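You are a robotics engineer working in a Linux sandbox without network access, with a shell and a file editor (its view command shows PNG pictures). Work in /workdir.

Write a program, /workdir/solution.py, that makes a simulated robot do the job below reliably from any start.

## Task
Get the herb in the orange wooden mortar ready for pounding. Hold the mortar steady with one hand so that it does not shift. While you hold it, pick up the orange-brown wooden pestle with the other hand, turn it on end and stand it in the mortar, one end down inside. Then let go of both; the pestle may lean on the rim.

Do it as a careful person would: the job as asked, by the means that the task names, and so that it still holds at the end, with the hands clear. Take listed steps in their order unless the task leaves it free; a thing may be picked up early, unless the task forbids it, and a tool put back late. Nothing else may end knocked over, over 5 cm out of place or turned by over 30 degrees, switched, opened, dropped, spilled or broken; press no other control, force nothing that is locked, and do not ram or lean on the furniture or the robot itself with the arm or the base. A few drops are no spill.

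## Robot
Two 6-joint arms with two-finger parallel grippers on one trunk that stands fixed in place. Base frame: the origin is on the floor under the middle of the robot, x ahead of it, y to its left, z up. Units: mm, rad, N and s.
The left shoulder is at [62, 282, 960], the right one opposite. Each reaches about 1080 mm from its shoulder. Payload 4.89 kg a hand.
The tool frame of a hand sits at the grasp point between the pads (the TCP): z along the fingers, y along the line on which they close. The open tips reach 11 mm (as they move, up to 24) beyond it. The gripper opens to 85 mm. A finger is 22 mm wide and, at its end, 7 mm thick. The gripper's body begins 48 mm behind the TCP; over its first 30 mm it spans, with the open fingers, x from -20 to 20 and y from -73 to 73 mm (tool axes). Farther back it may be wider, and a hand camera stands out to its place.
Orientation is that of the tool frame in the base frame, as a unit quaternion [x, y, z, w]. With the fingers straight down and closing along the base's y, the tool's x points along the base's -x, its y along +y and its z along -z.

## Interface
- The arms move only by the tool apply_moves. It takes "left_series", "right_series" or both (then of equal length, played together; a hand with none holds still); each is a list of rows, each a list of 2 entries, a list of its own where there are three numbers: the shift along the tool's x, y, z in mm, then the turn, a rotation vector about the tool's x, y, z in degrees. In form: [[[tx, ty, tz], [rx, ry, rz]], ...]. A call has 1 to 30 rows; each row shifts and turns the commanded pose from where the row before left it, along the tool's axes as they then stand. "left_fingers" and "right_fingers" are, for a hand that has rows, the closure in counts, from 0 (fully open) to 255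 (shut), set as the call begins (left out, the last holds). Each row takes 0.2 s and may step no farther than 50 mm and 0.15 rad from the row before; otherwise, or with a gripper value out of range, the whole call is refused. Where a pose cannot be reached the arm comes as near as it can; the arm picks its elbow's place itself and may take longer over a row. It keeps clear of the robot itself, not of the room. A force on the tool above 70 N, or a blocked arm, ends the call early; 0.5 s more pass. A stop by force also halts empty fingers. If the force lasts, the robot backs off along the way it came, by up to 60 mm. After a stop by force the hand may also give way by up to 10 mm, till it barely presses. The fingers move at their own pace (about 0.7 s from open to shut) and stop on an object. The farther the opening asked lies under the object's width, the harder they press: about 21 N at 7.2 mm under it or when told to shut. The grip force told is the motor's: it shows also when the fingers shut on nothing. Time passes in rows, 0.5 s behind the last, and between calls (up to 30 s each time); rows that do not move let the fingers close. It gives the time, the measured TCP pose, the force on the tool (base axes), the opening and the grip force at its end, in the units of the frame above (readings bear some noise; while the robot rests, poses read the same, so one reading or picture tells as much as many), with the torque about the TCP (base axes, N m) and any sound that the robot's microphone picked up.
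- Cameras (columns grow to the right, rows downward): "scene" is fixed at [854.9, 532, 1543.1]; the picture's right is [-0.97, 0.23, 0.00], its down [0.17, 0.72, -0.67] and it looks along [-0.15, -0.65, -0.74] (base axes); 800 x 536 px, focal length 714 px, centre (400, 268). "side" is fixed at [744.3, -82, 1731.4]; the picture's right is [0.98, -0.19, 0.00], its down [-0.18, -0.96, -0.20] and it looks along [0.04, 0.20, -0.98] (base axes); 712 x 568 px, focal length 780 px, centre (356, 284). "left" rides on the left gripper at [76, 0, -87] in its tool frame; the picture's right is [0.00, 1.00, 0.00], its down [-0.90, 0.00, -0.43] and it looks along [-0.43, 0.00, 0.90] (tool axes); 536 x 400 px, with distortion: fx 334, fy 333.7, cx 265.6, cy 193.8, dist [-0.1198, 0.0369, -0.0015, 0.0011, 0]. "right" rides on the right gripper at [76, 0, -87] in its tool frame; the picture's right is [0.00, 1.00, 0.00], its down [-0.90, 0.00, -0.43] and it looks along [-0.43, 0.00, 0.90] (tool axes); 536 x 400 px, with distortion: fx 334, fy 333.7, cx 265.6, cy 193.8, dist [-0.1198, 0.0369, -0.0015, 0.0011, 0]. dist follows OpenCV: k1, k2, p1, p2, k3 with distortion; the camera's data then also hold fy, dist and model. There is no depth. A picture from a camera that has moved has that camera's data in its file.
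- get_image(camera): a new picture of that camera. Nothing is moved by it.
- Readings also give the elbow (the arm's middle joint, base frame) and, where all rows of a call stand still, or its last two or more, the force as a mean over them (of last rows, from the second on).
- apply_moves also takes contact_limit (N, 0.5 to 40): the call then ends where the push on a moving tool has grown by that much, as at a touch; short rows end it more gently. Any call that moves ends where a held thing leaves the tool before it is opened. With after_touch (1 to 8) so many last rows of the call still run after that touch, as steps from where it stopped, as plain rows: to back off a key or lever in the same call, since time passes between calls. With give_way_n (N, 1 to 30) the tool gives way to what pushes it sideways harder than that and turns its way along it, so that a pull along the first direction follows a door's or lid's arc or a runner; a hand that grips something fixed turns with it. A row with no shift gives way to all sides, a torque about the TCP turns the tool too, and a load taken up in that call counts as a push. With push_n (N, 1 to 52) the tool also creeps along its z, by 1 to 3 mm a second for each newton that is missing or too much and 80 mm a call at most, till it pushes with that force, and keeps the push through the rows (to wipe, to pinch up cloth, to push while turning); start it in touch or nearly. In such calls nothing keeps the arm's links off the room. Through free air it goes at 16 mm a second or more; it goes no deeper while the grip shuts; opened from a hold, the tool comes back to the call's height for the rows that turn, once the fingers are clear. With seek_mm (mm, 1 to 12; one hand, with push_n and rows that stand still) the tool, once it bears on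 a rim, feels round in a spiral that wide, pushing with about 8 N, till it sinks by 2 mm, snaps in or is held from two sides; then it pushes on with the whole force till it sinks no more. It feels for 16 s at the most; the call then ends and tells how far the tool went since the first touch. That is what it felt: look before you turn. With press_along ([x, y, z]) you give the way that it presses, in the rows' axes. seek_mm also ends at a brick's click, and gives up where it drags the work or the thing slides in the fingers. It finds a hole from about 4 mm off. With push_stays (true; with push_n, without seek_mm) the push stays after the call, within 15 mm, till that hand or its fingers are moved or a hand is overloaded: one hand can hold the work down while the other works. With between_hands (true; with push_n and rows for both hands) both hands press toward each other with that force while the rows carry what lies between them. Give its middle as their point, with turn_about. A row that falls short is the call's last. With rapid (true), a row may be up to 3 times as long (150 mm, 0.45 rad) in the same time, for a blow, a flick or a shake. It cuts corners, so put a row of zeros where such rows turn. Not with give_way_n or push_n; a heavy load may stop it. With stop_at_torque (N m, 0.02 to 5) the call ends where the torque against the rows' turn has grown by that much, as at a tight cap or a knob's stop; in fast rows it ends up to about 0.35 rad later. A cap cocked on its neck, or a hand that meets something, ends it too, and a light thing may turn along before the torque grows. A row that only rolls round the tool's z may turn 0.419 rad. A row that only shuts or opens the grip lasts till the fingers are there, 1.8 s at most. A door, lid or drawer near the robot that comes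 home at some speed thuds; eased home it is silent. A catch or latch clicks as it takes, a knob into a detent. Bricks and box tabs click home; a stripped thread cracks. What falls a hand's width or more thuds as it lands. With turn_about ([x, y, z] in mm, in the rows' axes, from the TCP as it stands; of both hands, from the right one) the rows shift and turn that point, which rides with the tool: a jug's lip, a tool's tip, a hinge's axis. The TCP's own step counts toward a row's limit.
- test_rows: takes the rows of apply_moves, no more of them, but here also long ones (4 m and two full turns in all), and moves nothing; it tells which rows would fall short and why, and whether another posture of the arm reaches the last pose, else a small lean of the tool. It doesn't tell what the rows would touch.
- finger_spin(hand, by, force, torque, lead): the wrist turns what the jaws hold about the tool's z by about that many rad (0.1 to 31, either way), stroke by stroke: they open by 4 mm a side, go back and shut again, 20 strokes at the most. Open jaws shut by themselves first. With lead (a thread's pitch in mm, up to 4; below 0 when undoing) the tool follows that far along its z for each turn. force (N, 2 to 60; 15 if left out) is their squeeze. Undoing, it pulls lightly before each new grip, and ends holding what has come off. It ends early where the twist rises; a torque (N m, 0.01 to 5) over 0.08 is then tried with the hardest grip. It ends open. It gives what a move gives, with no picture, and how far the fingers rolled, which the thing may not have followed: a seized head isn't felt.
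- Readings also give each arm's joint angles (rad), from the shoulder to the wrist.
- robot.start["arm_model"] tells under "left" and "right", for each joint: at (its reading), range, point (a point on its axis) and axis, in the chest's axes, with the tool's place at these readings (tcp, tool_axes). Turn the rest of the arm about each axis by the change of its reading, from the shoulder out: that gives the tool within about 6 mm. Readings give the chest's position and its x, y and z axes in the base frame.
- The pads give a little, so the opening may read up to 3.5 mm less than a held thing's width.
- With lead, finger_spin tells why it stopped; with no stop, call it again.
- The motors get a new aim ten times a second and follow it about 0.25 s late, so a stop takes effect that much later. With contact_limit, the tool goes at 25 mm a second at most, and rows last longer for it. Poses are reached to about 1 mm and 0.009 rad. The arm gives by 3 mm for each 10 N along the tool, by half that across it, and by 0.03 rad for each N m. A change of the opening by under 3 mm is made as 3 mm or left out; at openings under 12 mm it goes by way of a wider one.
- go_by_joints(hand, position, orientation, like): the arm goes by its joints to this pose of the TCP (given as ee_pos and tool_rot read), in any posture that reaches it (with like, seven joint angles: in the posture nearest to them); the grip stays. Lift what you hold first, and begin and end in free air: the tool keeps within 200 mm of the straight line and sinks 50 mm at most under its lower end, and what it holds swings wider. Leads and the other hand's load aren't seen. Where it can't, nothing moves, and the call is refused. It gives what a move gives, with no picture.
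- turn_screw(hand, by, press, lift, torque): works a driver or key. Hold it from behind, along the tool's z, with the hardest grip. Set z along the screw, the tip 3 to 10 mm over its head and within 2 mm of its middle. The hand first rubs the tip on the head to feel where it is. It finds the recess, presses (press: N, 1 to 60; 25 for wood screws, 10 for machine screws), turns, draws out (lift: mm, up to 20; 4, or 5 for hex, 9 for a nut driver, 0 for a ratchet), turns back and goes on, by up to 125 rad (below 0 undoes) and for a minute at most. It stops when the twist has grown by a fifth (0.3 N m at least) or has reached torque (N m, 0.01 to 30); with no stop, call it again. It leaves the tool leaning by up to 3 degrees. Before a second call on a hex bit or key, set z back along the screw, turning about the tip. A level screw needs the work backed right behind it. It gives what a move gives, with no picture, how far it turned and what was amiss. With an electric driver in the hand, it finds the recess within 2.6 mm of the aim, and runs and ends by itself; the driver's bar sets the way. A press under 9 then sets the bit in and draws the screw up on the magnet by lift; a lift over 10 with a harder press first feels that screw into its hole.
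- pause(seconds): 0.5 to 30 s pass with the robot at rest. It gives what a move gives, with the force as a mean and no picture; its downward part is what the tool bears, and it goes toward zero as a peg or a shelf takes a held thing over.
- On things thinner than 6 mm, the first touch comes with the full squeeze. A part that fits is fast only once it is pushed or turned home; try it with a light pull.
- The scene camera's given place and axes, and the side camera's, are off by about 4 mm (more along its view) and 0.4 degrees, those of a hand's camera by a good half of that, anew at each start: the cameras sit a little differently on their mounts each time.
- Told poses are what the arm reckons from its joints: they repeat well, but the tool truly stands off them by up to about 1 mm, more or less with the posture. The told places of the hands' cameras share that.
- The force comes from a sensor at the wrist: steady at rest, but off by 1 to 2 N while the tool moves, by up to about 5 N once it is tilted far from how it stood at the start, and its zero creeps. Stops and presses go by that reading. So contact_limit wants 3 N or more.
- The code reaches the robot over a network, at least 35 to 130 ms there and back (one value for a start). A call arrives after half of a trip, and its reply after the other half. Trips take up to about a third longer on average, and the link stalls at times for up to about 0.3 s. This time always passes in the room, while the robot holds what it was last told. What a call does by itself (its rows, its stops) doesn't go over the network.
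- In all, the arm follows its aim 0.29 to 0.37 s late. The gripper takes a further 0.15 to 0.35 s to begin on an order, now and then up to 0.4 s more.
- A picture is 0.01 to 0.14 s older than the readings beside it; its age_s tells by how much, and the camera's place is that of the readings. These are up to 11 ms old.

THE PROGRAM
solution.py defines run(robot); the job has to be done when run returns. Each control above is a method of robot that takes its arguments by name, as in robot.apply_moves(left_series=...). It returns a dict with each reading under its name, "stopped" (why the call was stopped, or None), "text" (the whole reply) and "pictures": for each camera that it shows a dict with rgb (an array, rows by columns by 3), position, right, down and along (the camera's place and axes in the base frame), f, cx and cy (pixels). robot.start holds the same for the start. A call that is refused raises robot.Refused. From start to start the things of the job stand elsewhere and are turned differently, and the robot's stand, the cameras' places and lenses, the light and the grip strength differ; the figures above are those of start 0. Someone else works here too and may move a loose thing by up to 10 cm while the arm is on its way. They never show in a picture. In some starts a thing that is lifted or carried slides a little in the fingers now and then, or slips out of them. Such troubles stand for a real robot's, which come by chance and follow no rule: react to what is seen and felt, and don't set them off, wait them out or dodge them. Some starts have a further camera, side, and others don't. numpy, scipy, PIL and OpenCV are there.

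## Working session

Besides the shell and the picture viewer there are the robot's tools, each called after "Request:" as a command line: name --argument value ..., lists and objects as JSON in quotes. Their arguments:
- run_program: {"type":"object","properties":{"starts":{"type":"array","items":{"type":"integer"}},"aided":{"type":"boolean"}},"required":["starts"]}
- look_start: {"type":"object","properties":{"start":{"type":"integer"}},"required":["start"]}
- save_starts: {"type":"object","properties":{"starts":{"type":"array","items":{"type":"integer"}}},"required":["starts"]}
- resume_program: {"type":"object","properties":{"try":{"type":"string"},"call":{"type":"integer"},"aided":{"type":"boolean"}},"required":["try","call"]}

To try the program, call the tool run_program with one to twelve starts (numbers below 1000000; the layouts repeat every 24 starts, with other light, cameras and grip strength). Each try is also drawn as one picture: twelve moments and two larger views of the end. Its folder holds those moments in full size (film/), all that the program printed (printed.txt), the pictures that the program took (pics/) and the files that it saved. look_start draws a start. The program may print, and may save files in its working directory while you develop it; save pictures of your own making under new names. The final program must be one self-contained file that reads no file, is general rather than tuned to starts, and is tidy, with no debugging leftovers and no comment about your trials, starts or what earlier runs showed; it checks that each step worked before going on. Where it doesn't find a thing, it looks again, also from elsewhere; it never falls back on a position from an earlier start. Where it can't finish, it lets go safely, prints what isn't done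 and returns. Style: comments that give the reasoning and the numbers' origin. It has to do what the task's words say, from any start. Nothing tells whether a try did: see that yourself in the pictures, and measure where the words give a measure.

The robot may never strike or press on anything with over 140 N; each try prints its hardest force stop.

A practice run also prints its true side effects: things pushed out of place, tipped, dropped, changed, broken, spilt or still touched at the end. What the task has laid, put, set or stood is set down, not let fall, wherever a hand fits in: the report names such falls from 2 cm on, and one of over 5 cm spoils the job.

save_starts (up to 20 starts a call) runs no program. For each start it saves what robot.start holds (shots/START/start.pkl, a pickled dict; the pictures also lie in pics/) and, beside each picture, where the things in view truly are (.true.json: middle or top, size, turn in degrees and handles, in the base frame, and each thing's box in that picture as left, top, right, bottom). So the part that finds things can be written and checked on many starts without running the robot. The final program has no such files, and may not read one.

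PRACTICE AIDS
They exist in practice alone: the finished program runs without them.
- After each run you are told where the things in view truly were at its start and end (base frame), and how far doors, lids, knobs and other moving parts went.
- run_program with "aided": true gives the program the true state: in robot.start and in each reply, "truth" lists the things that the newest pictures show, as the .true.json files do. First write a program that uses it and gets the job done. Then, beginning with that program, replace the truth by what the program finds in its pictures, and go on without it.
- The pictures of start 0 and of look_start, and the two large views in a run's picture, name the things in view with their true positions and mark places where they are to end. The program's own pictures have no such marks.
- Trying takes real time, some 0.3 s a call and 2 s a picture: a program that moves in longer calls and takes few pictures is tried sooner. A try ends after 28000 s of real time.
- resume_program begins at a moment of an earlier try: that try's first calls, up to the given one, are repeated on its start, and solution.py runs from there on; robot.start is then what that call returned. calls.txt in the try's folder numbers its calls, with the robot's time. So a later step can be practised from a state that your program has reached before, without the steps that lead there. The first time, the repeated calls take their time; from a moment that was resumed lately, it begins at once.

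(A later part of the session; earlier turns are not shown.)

View /workdir/dev/m_scene0.png

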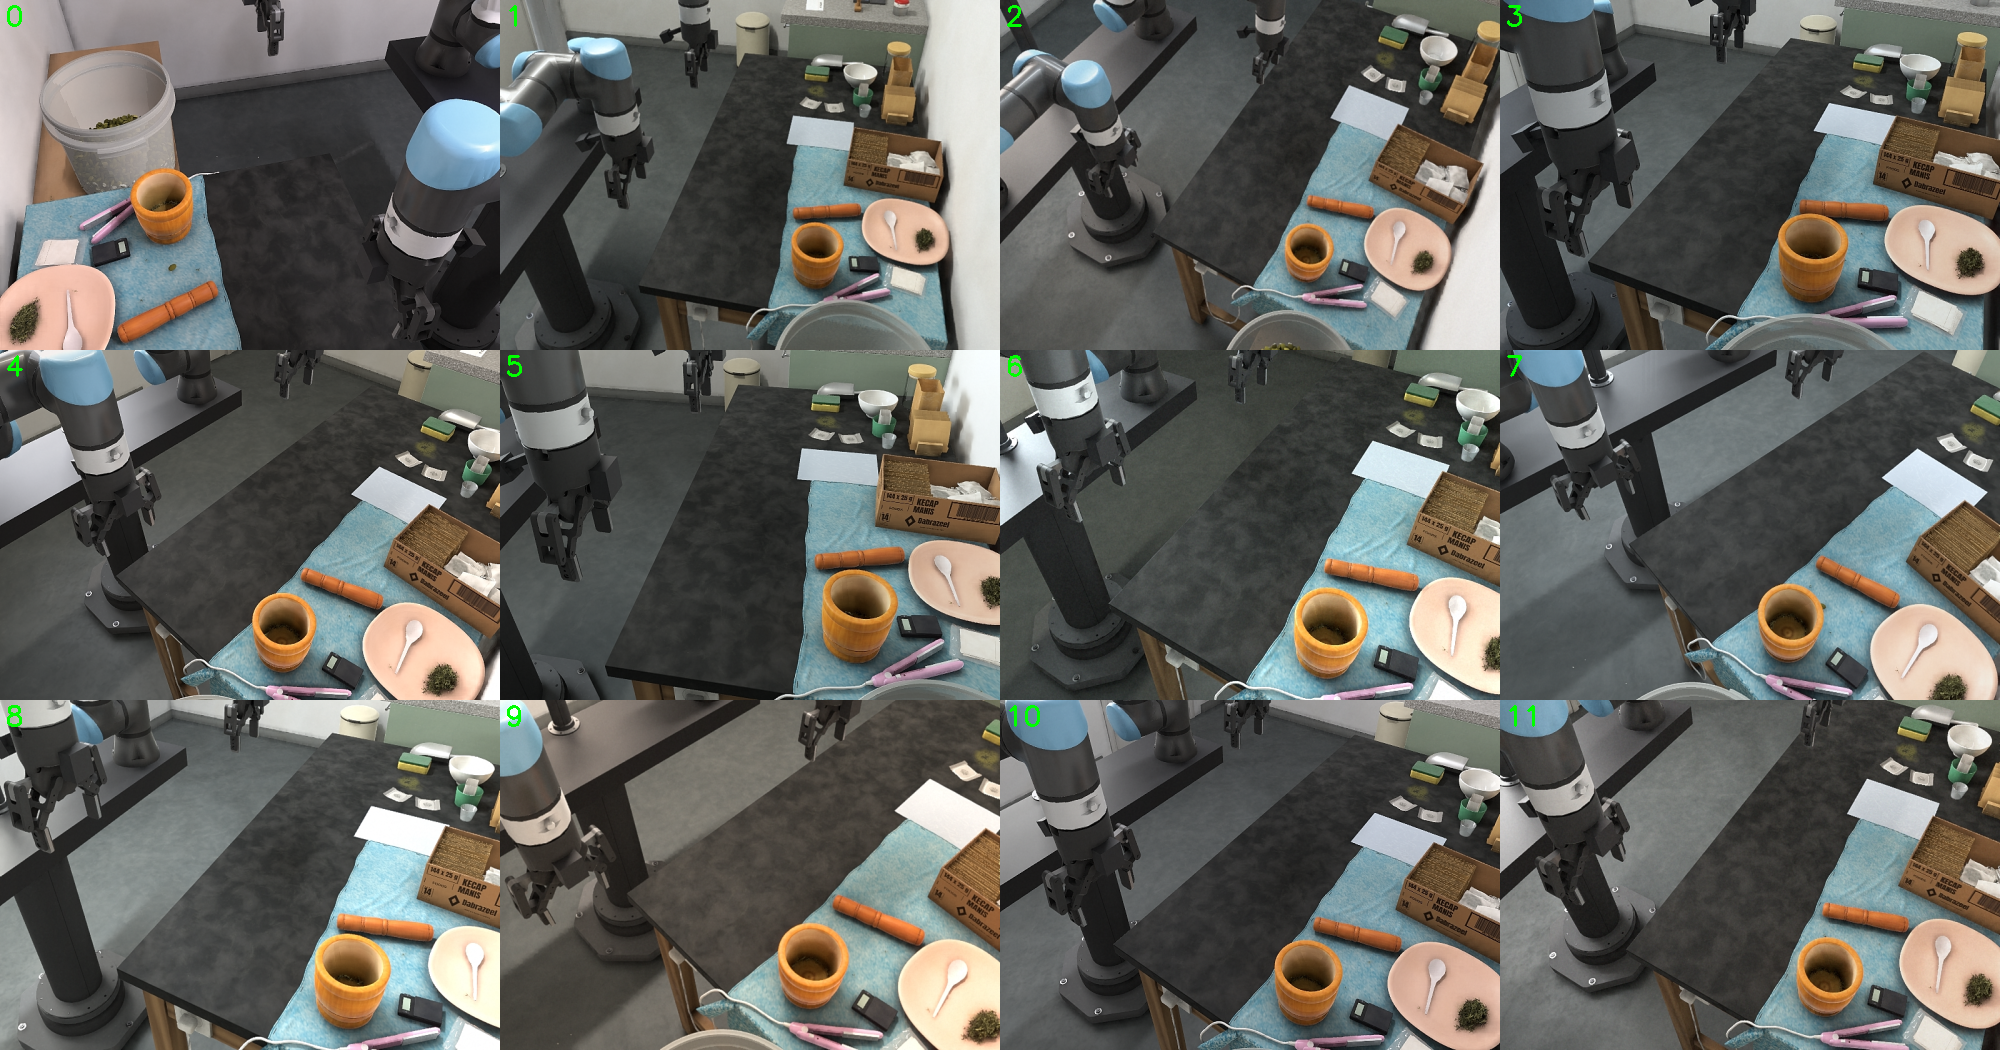

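View /workdir/dev/m_side0.png

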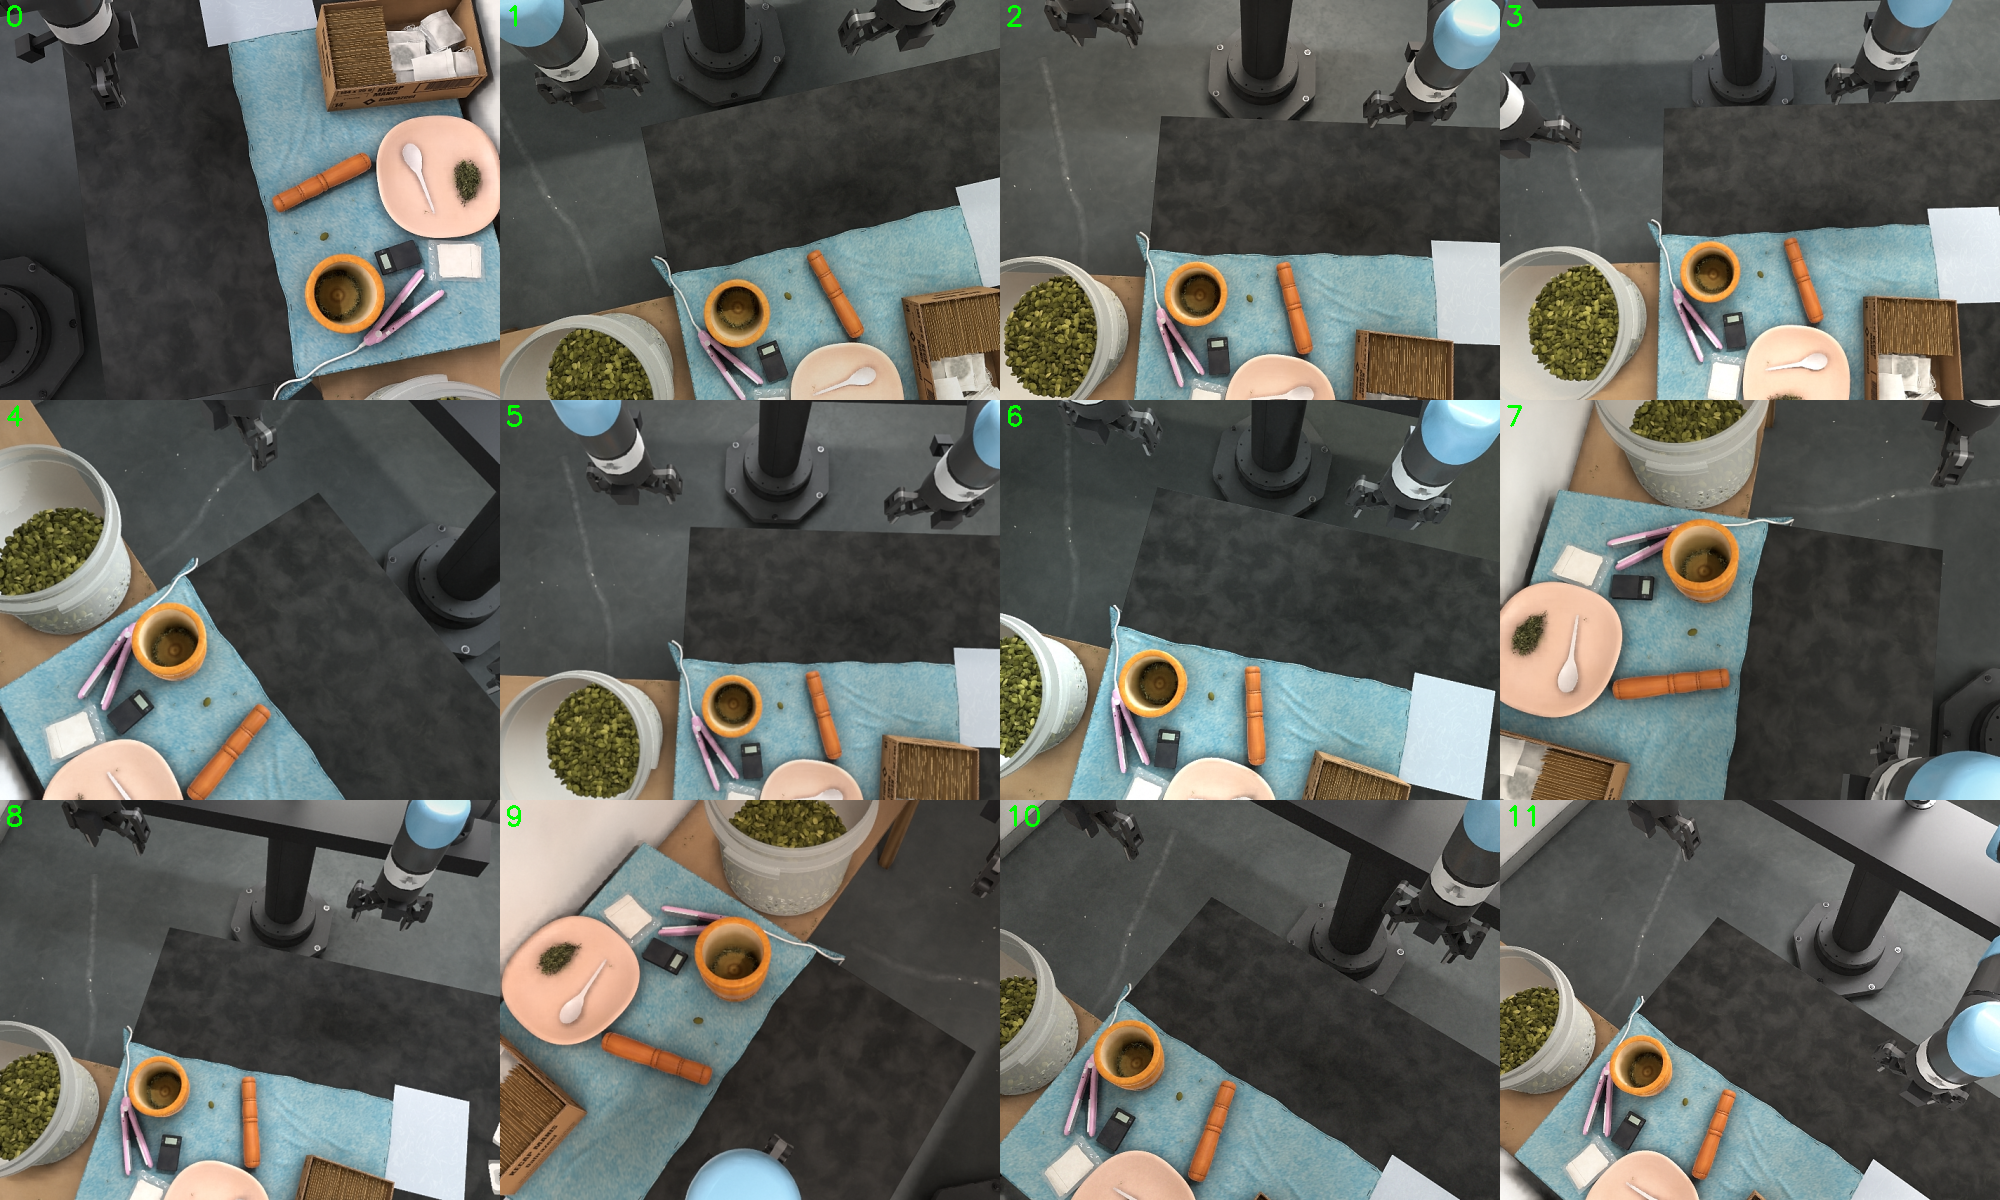

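```bash
cd /workdir; cat > dev/zoom.py <<'E'
import pickle, json, numpy as np, cv2
tiles=[]
for s,cam,name in [(0,'scene','wooden mortar'),(5,'scene','wooden mortar'),(27,'scene','wooden mortar'),(0,'side','wooden mortar'),(0,'scene','wooden pestle'),(0,'side','wooden pestle'),(27,'scene','wooden pestle'),(5,'scene','wooden pestle')]:
    d=pickle.load(open(f'shots/{s}/start.pkl','rb'))
    T={x['name']:x for x in json.load(open(f'shots/{s}/pics/000_{cam}.true.json'))['things']}
    b=T[name]['box']; im=d['pictures'][cam]['rgb'][:,:,::-1]
    cx,cy=(b[0]+b[2])/2,(b[1]+b[3])/2; r=max(b[2]-b[0],b[3]-b[1])*0.6
    k=225/r
    M=np.array([[k,0,225-k*cx],[0,k,225-k*cy]])
    tiles.append(cv2.warpAffine(im,M,(450,450),flags=cv2.INTER_CUBIC))
cv2.imwrite('dev/z.png',np.vstack([np.hstack(tiles[:4]),np.hstack(tiles[4:])]))
E
python3 dev/zoom.py
```

```text
(no output)
```

View /workdir/dev/z.png

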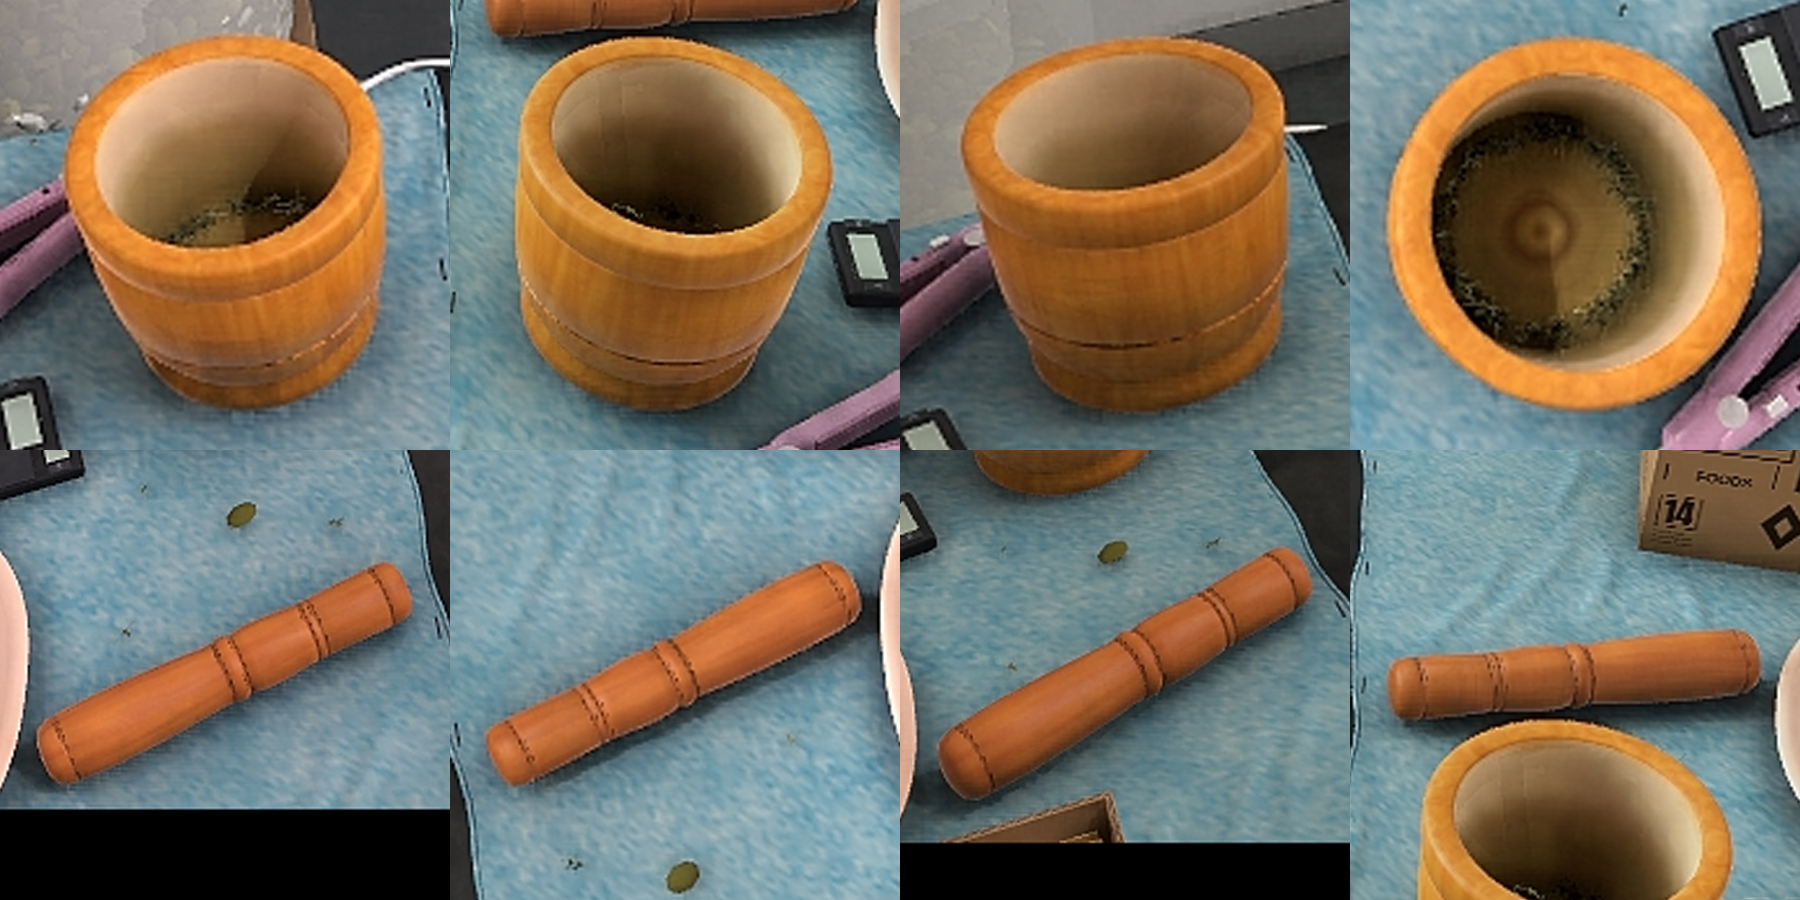

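```bash
cd /workdir; cat > dev/base.py <<'E'
import numpy as np, pickle
from scipy.spatial.transform import Rotation as Rot
UP=np.array([0,0,1.])
def unit(v): v=np.asarray(v,float); return v/np.linalg.norm(v)
def frame(z,x):
    z=unit(z); x=unit(np.asarray(x,float)-z*np.dot(x,z)); return np.column_stack([x,np.cross(z,x),z])
def hdir(a): a=np.radians(a); return np.array([np.cos(a),np.sin(a),0])
def pose(r,h): return np.array(r[h+'_ee_pos']),Rot.from_quat(r[h+'_tool_rot']).as_matrix()
def rows(p0,R0,p1,R1,n=None,step=35,turn=0.13):
    rv=Rot.from_matrix(R0.T@R1).as_rotvec()
    if n is None: n=max(1,int(np.ceil(max(np.linalg.norm(p1-p0)/step,np.linalg.norm(rv)/turn))))
    out=[];R=R0
    for i in range(n):
        out.append([(R.T@(p1-p0)/n).tolist(),np.degrees(rv/n).tolist()]); R=R@Rot.from_rotvec(rv/n).as_matrix()
    return out
class B:
    def __init__(s,robot): s.robot=robot; s.r=robot.start; s.log=[]
    def go(s,h,p,R,fingers=None,step=35,**kw):
        rs=rows(*pose(s.r,h),np.asarray(p,float),R,step=step)
        for i in range(0,len(rs),30):
            a={h+'_series':rs[i:i+30]}
            if fingers is not None: a[h+'_fingers']=fingers
            s.r=s.robot.apply_moves(**a,**kw); s.log.append(s.r)
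        q,Q=pose(s.r,h)
        print(h,'t',s.r['time_s'],'err',np.round(q-p,1),np.round(np.degrees(Rot.from_matrix(Q@R.T).as_rotvec()),1),'stop',s.r['stopped'],'F',s.r.get(h+'_wrist_force'),'T',s.r.get(h+'_wrist_torque'),'open',s.r[h+'_opening'],s.r[h+'_grip_force'],'q',s.r.get(h+'_joint angles'),list(s.r['pictures']))
        return s.r
    def pic(s,c):
        r=s.robot.get_image(camera=c); s.log.append(r); return r
    def save(s): pickle.dump(s.log,open('log.pkl','wb'))
E
cat > solution.py <<'E'
exec(open('/workdir/dev/base.py').read()) if False else None
E
cat dev/base.py > solution.py; cat >> solution.py <<'E'
def run(robot):
    b=B(robot)
    T={x['name']:x for x in robot.start['truth']}
    M=np.array(T['wooden mortar']['centre']); P=np.array(T['wooden pestle']['centre'])
    top=np.array([M[0],M[1],861.])
    R=frame([0,0,-1],[-1,0,0])
    r=b.go('right',top+[-20,0,110],R); print(r['text']); print(r.keys())
    r=b.pic('right'); print(r['text']); print(r.keys())
    for yaw,t,f in [(20,40,140),(20,40,255)]:
        z=np.sin(np.radians(t))*hdir(yaw)-np.cos(np.radians(t))*UP
        R=frame(z,-UP); g=top+54*hdir(yaw-90)
        b.go('right',g+[0,0,70],R,fingers=f); b.pic('right')
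    b.pic('scene'); b.pic('side')
    d=hdir(16); t=np.radians(30)
    R=frame(np.sin(t)*d-np.cos(t)*UP,-d)
    g=P-45*d
    print(robot.test_rows(left_series=rows(*pose(b.r,'left'),g,R))['text'])
    print(robot.test_rows(left_series=rows(*pose(b.r,'left'),g+[300,0,0],R)))
    b.go('left',g-130*R[:,2],R); b.pic('left')
    b.go('left',g-60*R[:,2],R,fingers=80); b.pic('left')
    b.pic('scene'); b.pic('side')
    b.save()
E
```

```text
(no output)
```

Request:
run_program --starts '[5]' --aided true

```text
start 5: the program ran to its end; ended at 12 s after 16 calls; force stops 0; side effects: none; picture: runs/003_start5/film.png
truly, at the start (base frame, mm): wooden mortar middle [946.0, -124.0, 805.0], turned -90.0 degrees; wooden pestle middle [963.0, 77.0, 766.0], turned 16.0 degrees; mortar top [946.0, -124.0, 776.0], turned -90.0 degrees; sealer plug middle [675.0, -229.0, 654.0], turned 0.0 degrees
truly, at the end (base frame, mm): wooden mortar middle [946.0, -124.0, 805.0], turned -90.0 degrees; wooden pestle middle [963.0, 77.0, 766.0], turned 16.0 degrees; mortar top [946.0, -124.0, 776.0], turned -90.0 degrees; sealer power key middle [1018.0, -202.0, 770.0], slid to -0.0 (shut 0.0, open 2.0); heat sealer middle [1048.0, -181.0, 760.0], turned 24.0 degrees; sealer jaw middle [1056.0, -150.0, 760.0], turned to 14.7 degrees (shut 15.0, open 0.0); scale tare key middle [1047.0, -101.0, 762.0], slid to -0.0 (shut 0.0, open 1.0); scale power key middle [1042.0, -65.0, 762.0], slid to -0.0 (shut 0.0, open 1.0); pocket scale middle [1068.0, -80.0, 757.0], turned -83.0 degrees; sealed sachet middle [1065.0, 215.0, 796.0], turned -94.0 degrees; sealed sachet middle [1064.0, 219.0, 797.0], turned -94.0 degrees; sealed sachet middle [1066.0, 223.0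, 796.0], turned -94.0 degrees; sealed sachet middle [1066.0, 227.0, 797.0], turned -94.0 degrees; sealed sachet middle [1066.0, 232.0, 797.0], turned -94.0 degrees; sealed sachet middle [1063.0, 237.0, 797.0], turned -94.0 degrees; sealed sachet middle [1064.0, 241.0, 796.0], turned -94.0 degrees
truly, parts that move: sealer power key slides from 0 (shut) to 2 (open) mm: -0 at the start, -0 to -0 on the way, -0 at the end; scale tare key slides from 0 (shut) to 1 (open) mm: -0 at the start, -0 to -0 on the way, -0 at the end; scale power key slides from 0 (shut) to 1 (open) mm: -0 at the start, -0 to -0 on the way, -0 at the end; sealer jaw turns from 15 (shut) to 0 (open) degrees: 14.7 at the start, 14.7 to 14.7 on the way, 14.7 at the end
, 64.0], 'yaw': -90.0}, {'name': 'sealer power key', 'centre': [1018.0, -202.0, 770.0], 'handles': [[1018.0, -202.0, 771.0]], 'moves': 'slides', 'axis': [0.0, 0.0, -1.0], 'now': -0.0, 'shut_open': [0.0, 2.0]}, {'name': 'heat sealer', 'centre': [1048.0, -181.0, 760.0], 'size': [178.0, 25.0, 19.0], 'yaw': 24.0, 'tilt': 0, 'foot_top_z': [750.0, 769.0]}, {'name': 'sealer jaw', 'centre': [1056.0, -150.0, 760.0], 'handles': [[1041.0, -154.0, 760.0]], 'moves': 'turns', 'axis': [0.0, 0.0, 1.0], 'pivot': [1002.0, -201.0, 760.0], 'now': 14.7, 'shut_open': [15.0, 0.0]}, {'name': 'scale tare key', 'centre': [1047.0, -101.0, 762.0], 'handles': [[1047.0, -101.0, 763.0]], 'moves': 'slides', 'axis': [0.0, 0.0, -1.0], 'now': -0.0, 'shut_open': [0.0, 1.0]}, {'name': 'scale power key', 'centre': [1042.0, -65.0, 762.0], 'handles': [[1042.0, -65.0, 763.0]], 'moves': 'slides', 'axis': [0.0, 0.0, -1.0], 'now': -0.0, 'shut_open': [0.0, 1.0]}, {'name': 'pocket scale', 'centre': [1068.0, -80.0, 757.0], 'size': [44.0, 73.0, 14.0], 'yaw': -83.0, 'tilt': 0, 'foot_top_z':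 [750.0, 764.0]}, {'name': 'filter bag pack', 'centre': [1172.0, -104.0, 754.0], 'size': [72.0, 100.0, 7.0], 'yaw': -102.0, 'tilt': 0, 'foot_top_z': [750.0, 757.0]}, {'name': 'leaf bucket', 'centre': [1043.0, -440.0, 758.0], 'size': [335.0, 320.0, 265.0], 'yaw': -90.0, 'tilt': 0, 'foot_top_z': [625.0, 890.0], 'handles': [[1020.0, -277.0, 837.0], [1066.0, -604.0, 837.0]]}, {'name': 'plastic spoon', 'centre': [1144.0, 53.0, 756.0], 'size': [135.0, 30.0, 9.0], 'yaw': 97.0, 'tilt': 4, 'foot_top_z': [747.0, 765.0]}, {'name': 'pink plate', 'centre': [1175.0, 50.0, 761.0], 'size': [226.0, 226.0, 22.0], 'yaw': -97.0, 'tilt': 0, 'foot_top_z': [750.0, 772.0]}, {'name': 'sealer plug', 'centre': [675.0, -229.0, 654.0], 'size': [34.0, 36.0, 47.0], 'yaw': 0.0, 'tilt': 90, 'foot_top_z': [636.0, 672.0]}, {'name': 'sealed sachet', 'centre': [1065.0, 215.0, 796.0], 'size': [6.0, 105.0, 83.0], 'yaw': -94.0, 'tilt': 0, 'foot_top_z': [754.0, 837.0]}, {'name': 'sealed sachet', 'centre': [1064.0, 219.0, 797.0], 'size': [6.0, 105.0, 86.0], 'yaw': -94.0, 'tilt': 0, 'foot_top_z': [754.0, 840.0]}], 'pictures': {}}
left t 10.2 err [-0.9 -0.4 -0.9] [-0.1  0.  -0.2] stop None F [-0.6, -0.1, -0.6] T [0.05, -0.13, -0.01] open 85.1 0.0 q [0.368, 0.92, 0.0, 1.105, 2.456, 1.874, 0.579] []
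left t 12.0 err [0.8 0.7 0.3] [ 0.1  0.1 -0. ] stop None F [-1.1, -0.6, -0.8] T [0.08, -0.19, 0.01] open 58.3 0.2 q [0.342, 1.056, 0.0, 1.002, 2.496, 1.868, 0.553] []
```

```bash
cd /workdir; ls -R runs/003_start5 | head -60; cut -c1-420 runs/003_start5/printed.txt; cat runs/003_start5/calls.txt | cut -c1-200
```

```text
runs/003_start5:
calls.txt
film
film.png
log.pkl
pics
printed.txt
solution.py

runs/003_start5/film:
00_0s.png
01_0s.png
02_5s.png
03_5s.png
04_5s.png
05_7s.png
06_7s.png
07_12s.png
08_12s.png
09_12s.png
10_12s.png
11_12s.png

runs/003_start5/pics:
000_left.json
000_left.png
000_right.json
000_right.png
000_scene.json
000_scene.png
000_side.json
000_side.png
002_right.json
002_right.png
005_right.json
005_right.png
007_right.json
007_right.png
008_scene.json
008_scene.png
009_side.json
009_side.png
013_left.json
013_left.png
015_left.json
015_left.png
016_scene.json
016_scene.png
017_side.json
017_side.png
right t 3.4 err [-26.  -12.6   5. ] [ 0.3 -0.2  0. ] stop None F [-0.2, 0.2, -0.4] T [-0.01, -0.02, 0.0] open 85.1 0.1 q [0.173, 1.234, 0.0, 0.031, 1.271, 1.567, 0.173] []
time_s: 3.4
left_ee_pos: [599.0, 203.5, 1030.2]
left_tool_rot: [0.0, 1.0, 0.0, 0.0]
left_wrist_force: [-0.1, -0.3, 0.1]
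left_wrist_torque: [0.02, -0.03, 0.0]
left_opening: 85.1
left_grip_force: 0.1
left_joint angles: [0.148, 0.208, 0.0, 1.632, 1.838, 1.571, 0.148]
left_elbow: [145.1, 400.2, 1375.9]
right_ee_pos: [900.0, -136.6, 976.0]
right_tool_rot: [0.0, 1.0, 0.003, 0.002]
right_wrist_force: [-0.2, 0.2, -0.4]
right_wrist_torque: [-0.01, -0.02, 0.0]
right_opening: 85.1
right_grip_force: 0.1
right_joint angles: [0.173, 1.234, 0.0, 0.031, 1.271, 1.567, 0.173]
right_elbow: [454.1, -343.9, 1099.9]
right hand out of reach, approached as far as the arm can: row 12 (row 12: joint 3 at its end (1 is at the shoulder); short by 30.0 mm and 0.0 rad)
right joints allow a turn about the tool's z of: [2.793, -3.142]
chest position: [0.1, 0.0, 960.1]
chest axes: [[1.0, 0.0, 0.0], [0.0, 1.0, 0.0], [0.0, 0.0, 1.0]]
dict_keys(['stopped', 'text', 'time_s', 'left_ee_pos', 'left_tool_rot', 'left_wrist_force', 'left_wrist_torque', 'left_opening', 'left_grip_force', 'left_joint angles', 'left_elbow', 'right_ee_pos', 'right_tool_rot', 'right_wrist_force', 'right_wrist_torque', 'right_opening', 'right_grip_force', 'right_joint angles', 'right_elbow', 'right hand out of reach, approached as far as the arm can', "right joints allow a tur
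taken
dict_keys(['stopped', 'text', 'taken', 'truth', 'pictures'])
right t 5.4 err [-1.1  0.2  0.4] [-0.3 -0.1  0. ] stop None F [1.2, 0.5, 1.0] T [-0.07, 0.14, -0.01] open 38.0 0.1 q [0.077, 0.915, 0.0, 1.091, 2.684, 1.4, -0.215] []
right t 7.0 err [ 0.2 -0.4 -0.4] [-0.2  0.   0.2] stop None F [1.1, 0.6, 1.1] T [-0.08, 0.19, 0.01] open 0.0 24.2 q [0.077, 0.918, 0.0, 1.087, 2.684, 1.4, -0.216] []
every row is in reach
{'stopped': None, 'text': 'left hand would fall short: row 13, 14, 15, 16, 17, 18, 19, 20 (row 13: joint 3 at its end (1 is at the shoulder); short by 7.0 mm and 0.0 rad; no clear posture reaches the last pose from here)', 'left hand would fall short': 'row 13, 14, 15, 16, 17, 18, 19, 20 (row 13: joint 3 at its end (1 is at the shoulder); short by 7.0 mm and 0.0 rad; no clear posture reaches the last pose from here)'
left t 10.2 err [-0.9 -0.4 -0.9] [-0.1  0.  -0.2] stop None F [-0.6, -0.1, -0.6] T [0.05, -0.13, -0.01] open 85.1 0.0 q [0.368, 0.92, 0.0, 1.105, 2.456, 1.874, 0.579] []
left t 12.0 err [0.8 0.7 0.3] [ 0.1  0.1 -0. ] stop None F [-1.1, -0.6, -0.8] T [0.08, -0.19, 0.01] open 58.3 0.2 q [0.342, 1.056, 0.0, 1.002, 2.496, 1.868, 0.553] []
1 3.4 s apply_moves
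2 3.5 s get_image
3 5.4 s apply_moves
4 5.5 s get_image
5 7.0 s apply_moves
6 7.0 s get_image
7 7.1 s get_image
8 7.1 s get_image
9 7.2 s test_rows
10 7.2 s test_rows
11 10.2 s apply_moves
12 10.3 s get_image
13 12.0 s apply_moves
14 12.0 s get_image
15 12.1 s get_image
16 12.2 s get_image
```

View /workdir/runs/003_start5/film.png

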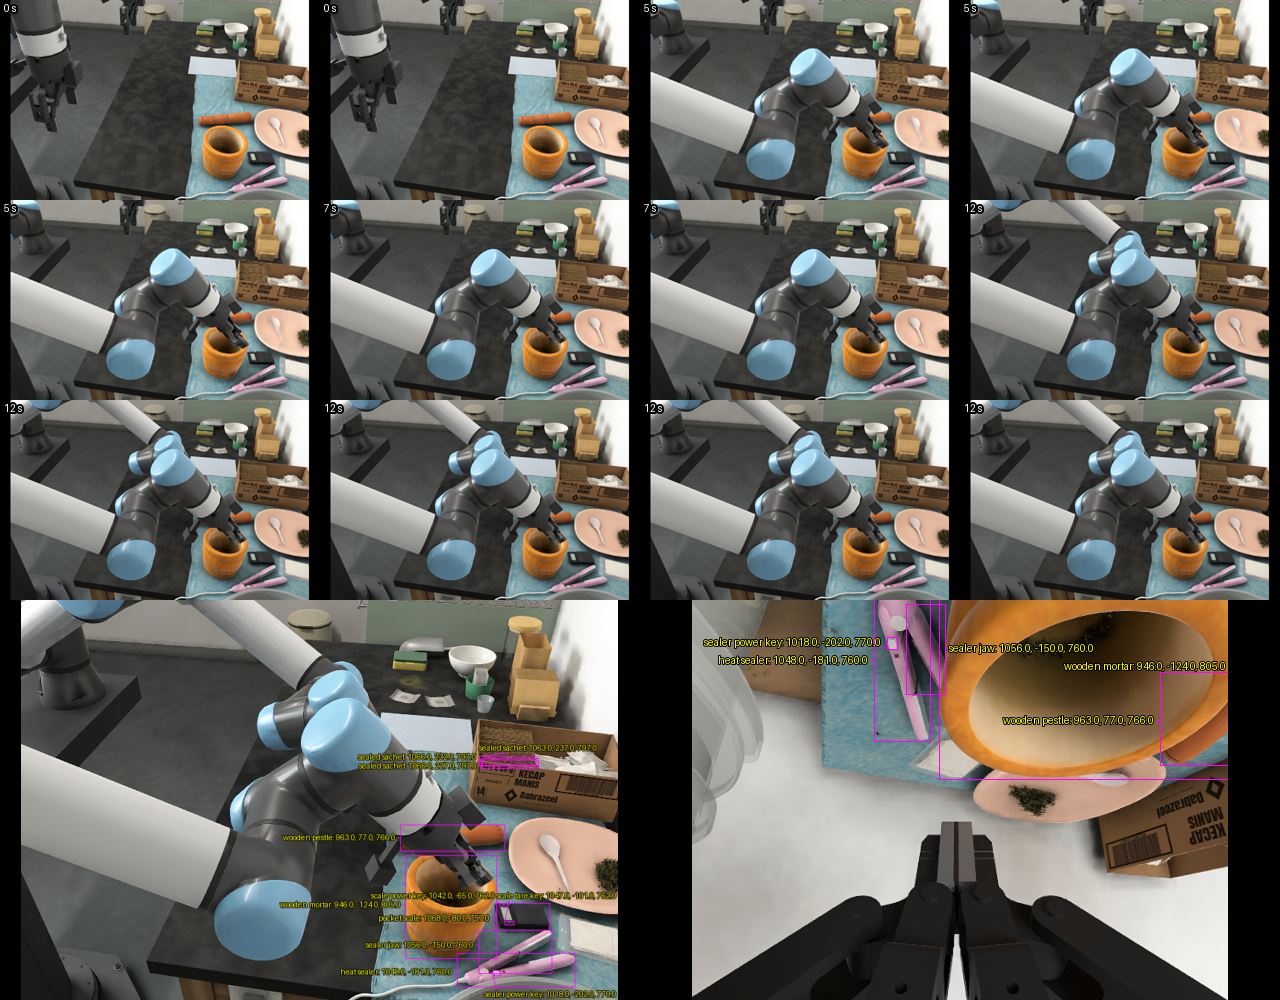

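```bash
cd /workdir; cat > dev/mont.py <<'E'
import sys,cv2,numpy as np
out,cols,w=sys.argv[1],int(sys.argv[2]),int(sys.argv[3])
ims=[]
for f in sys.argv[4:]:
    im=cv2.imread(f); h=int(w*0.75); k=min(w/im.shape[1],h/im.shape[0])
    im=cv2.resize(im,None,fx=k,fy=k,interpolation=cv2.INTER_AREA if k<1 else cv2.INTER_CUBIC)
    t=np.zeros((h,w,3),np.uint8); t[:im.shape[0],:im.shape[1]]=im[:h,:w]
    cv2.putText(t,'/'.join(f.split('/')[-3::2]),(4,14),0,0.45,(0,255,0),1); ims.append(t)
while len(ims)%cols: ims.append(np.zeros_like(ims[0]))
cv2.imwrite(out,np.vstack([np.hstack(ims[i:i+cols]) for i in range(0,len(ims),cols)]))
E
p=runs/003_start5/pics; python3 dev/mont.py dev/z.png 3 600 $p/002_right.png $p/005_right.png $p/013_left.png $p/015_left.png $p/016_scene.png $p/017_side.png
```

```text
(no output)
```

View /workdir/dev/z.png

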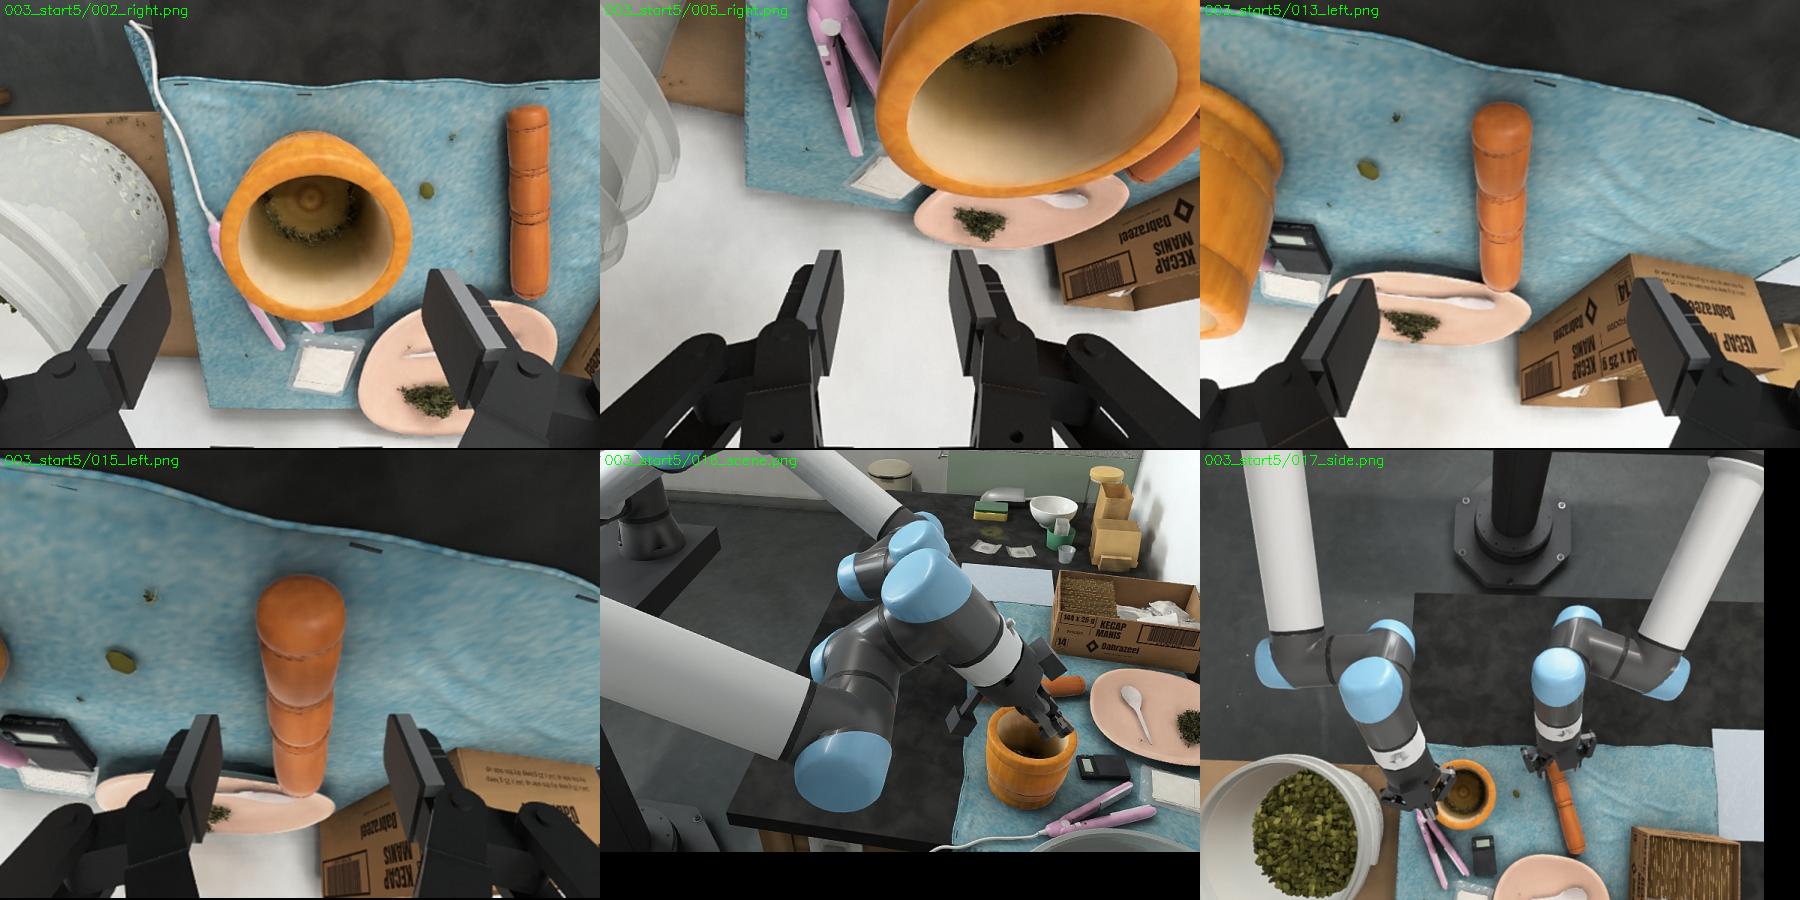

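```bash
cd /workdir; cat > dev/ov.py <<'E'
import pickle,numpy as np,cv2,sys
sys.path.insert(0,'dev')
from base import *
log=pickle.load(open('runs/003_start5/log.pkl','rb'))
def proj(p,X):
    d=np.asarray(X)-p['position']; z=d@p['along']
    return np.stack([p['cx']+p['f']*(d@p['right'])/z,p['cy']+p['f']*(d@p['down'])/z],-1)
last=None;tiles=[]
for r in log:
    if 'left_ee_pos' in r: last=r
    for c,p in r['pictures'].items():
        if c=='scene' and not tiles:
            t,R=pose(last,'right'); k=4
            u=proj(p,t-100*R[:,2]); M=np.array([[k,0,450-k*u[0]],[0,k,450-k*u[1]]])
            im=cv2.warpAffine(p['rgb'][:,:,::-1],M,(900,900),flags=cv2.INTER_CUBIC)
            im=(255*(im/255.)**0.6).astype(np.uint8)
            for z in range(20,-261,-20):
                for x in range(-100,101,20):
                    v=proj(p,t+R@[x,0,z])*k+M[:,2]
                    cv2.circle(im,tuple(np.int32(v)),2,(0,0,255) if x==0 or z==0 or z==-100 else (0,255,0),-1)
            tiles.append(im)
d=pickle.load(open('shots/3/start.pkl','rb')); p=d['pictures']['scene']
t,R=pose(d,'right'); k=2.5
u=proj(p,t-100*R[:,2]); M=np.array([[k,0,450-k*u[0]],[0,k,450-k*u[1]]])
im=cv2.warpAffine(p['rgb'][:,:,::-1],M,(900,900),flags=cv2.INTER_CUBIC); im=(255*(im/255.)**0.6).astype(np.uint8)
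for z in range(20,-261,-20):
    for x in range(-100,101,20):
        v=proj(p,t+R@[x,0,z])*k+M[:,2]
        cv2.circle(im,tuple(np.int32(v)),2,(0,0,255) if x==0 or z==0 or z==-100 else (0,255,0),-1)
tiles.append(im)
cv2.imwrite('dev/z.png',np.hstack(tiles))
E
python3 dev/ov.py
```

```text
(no output)
```

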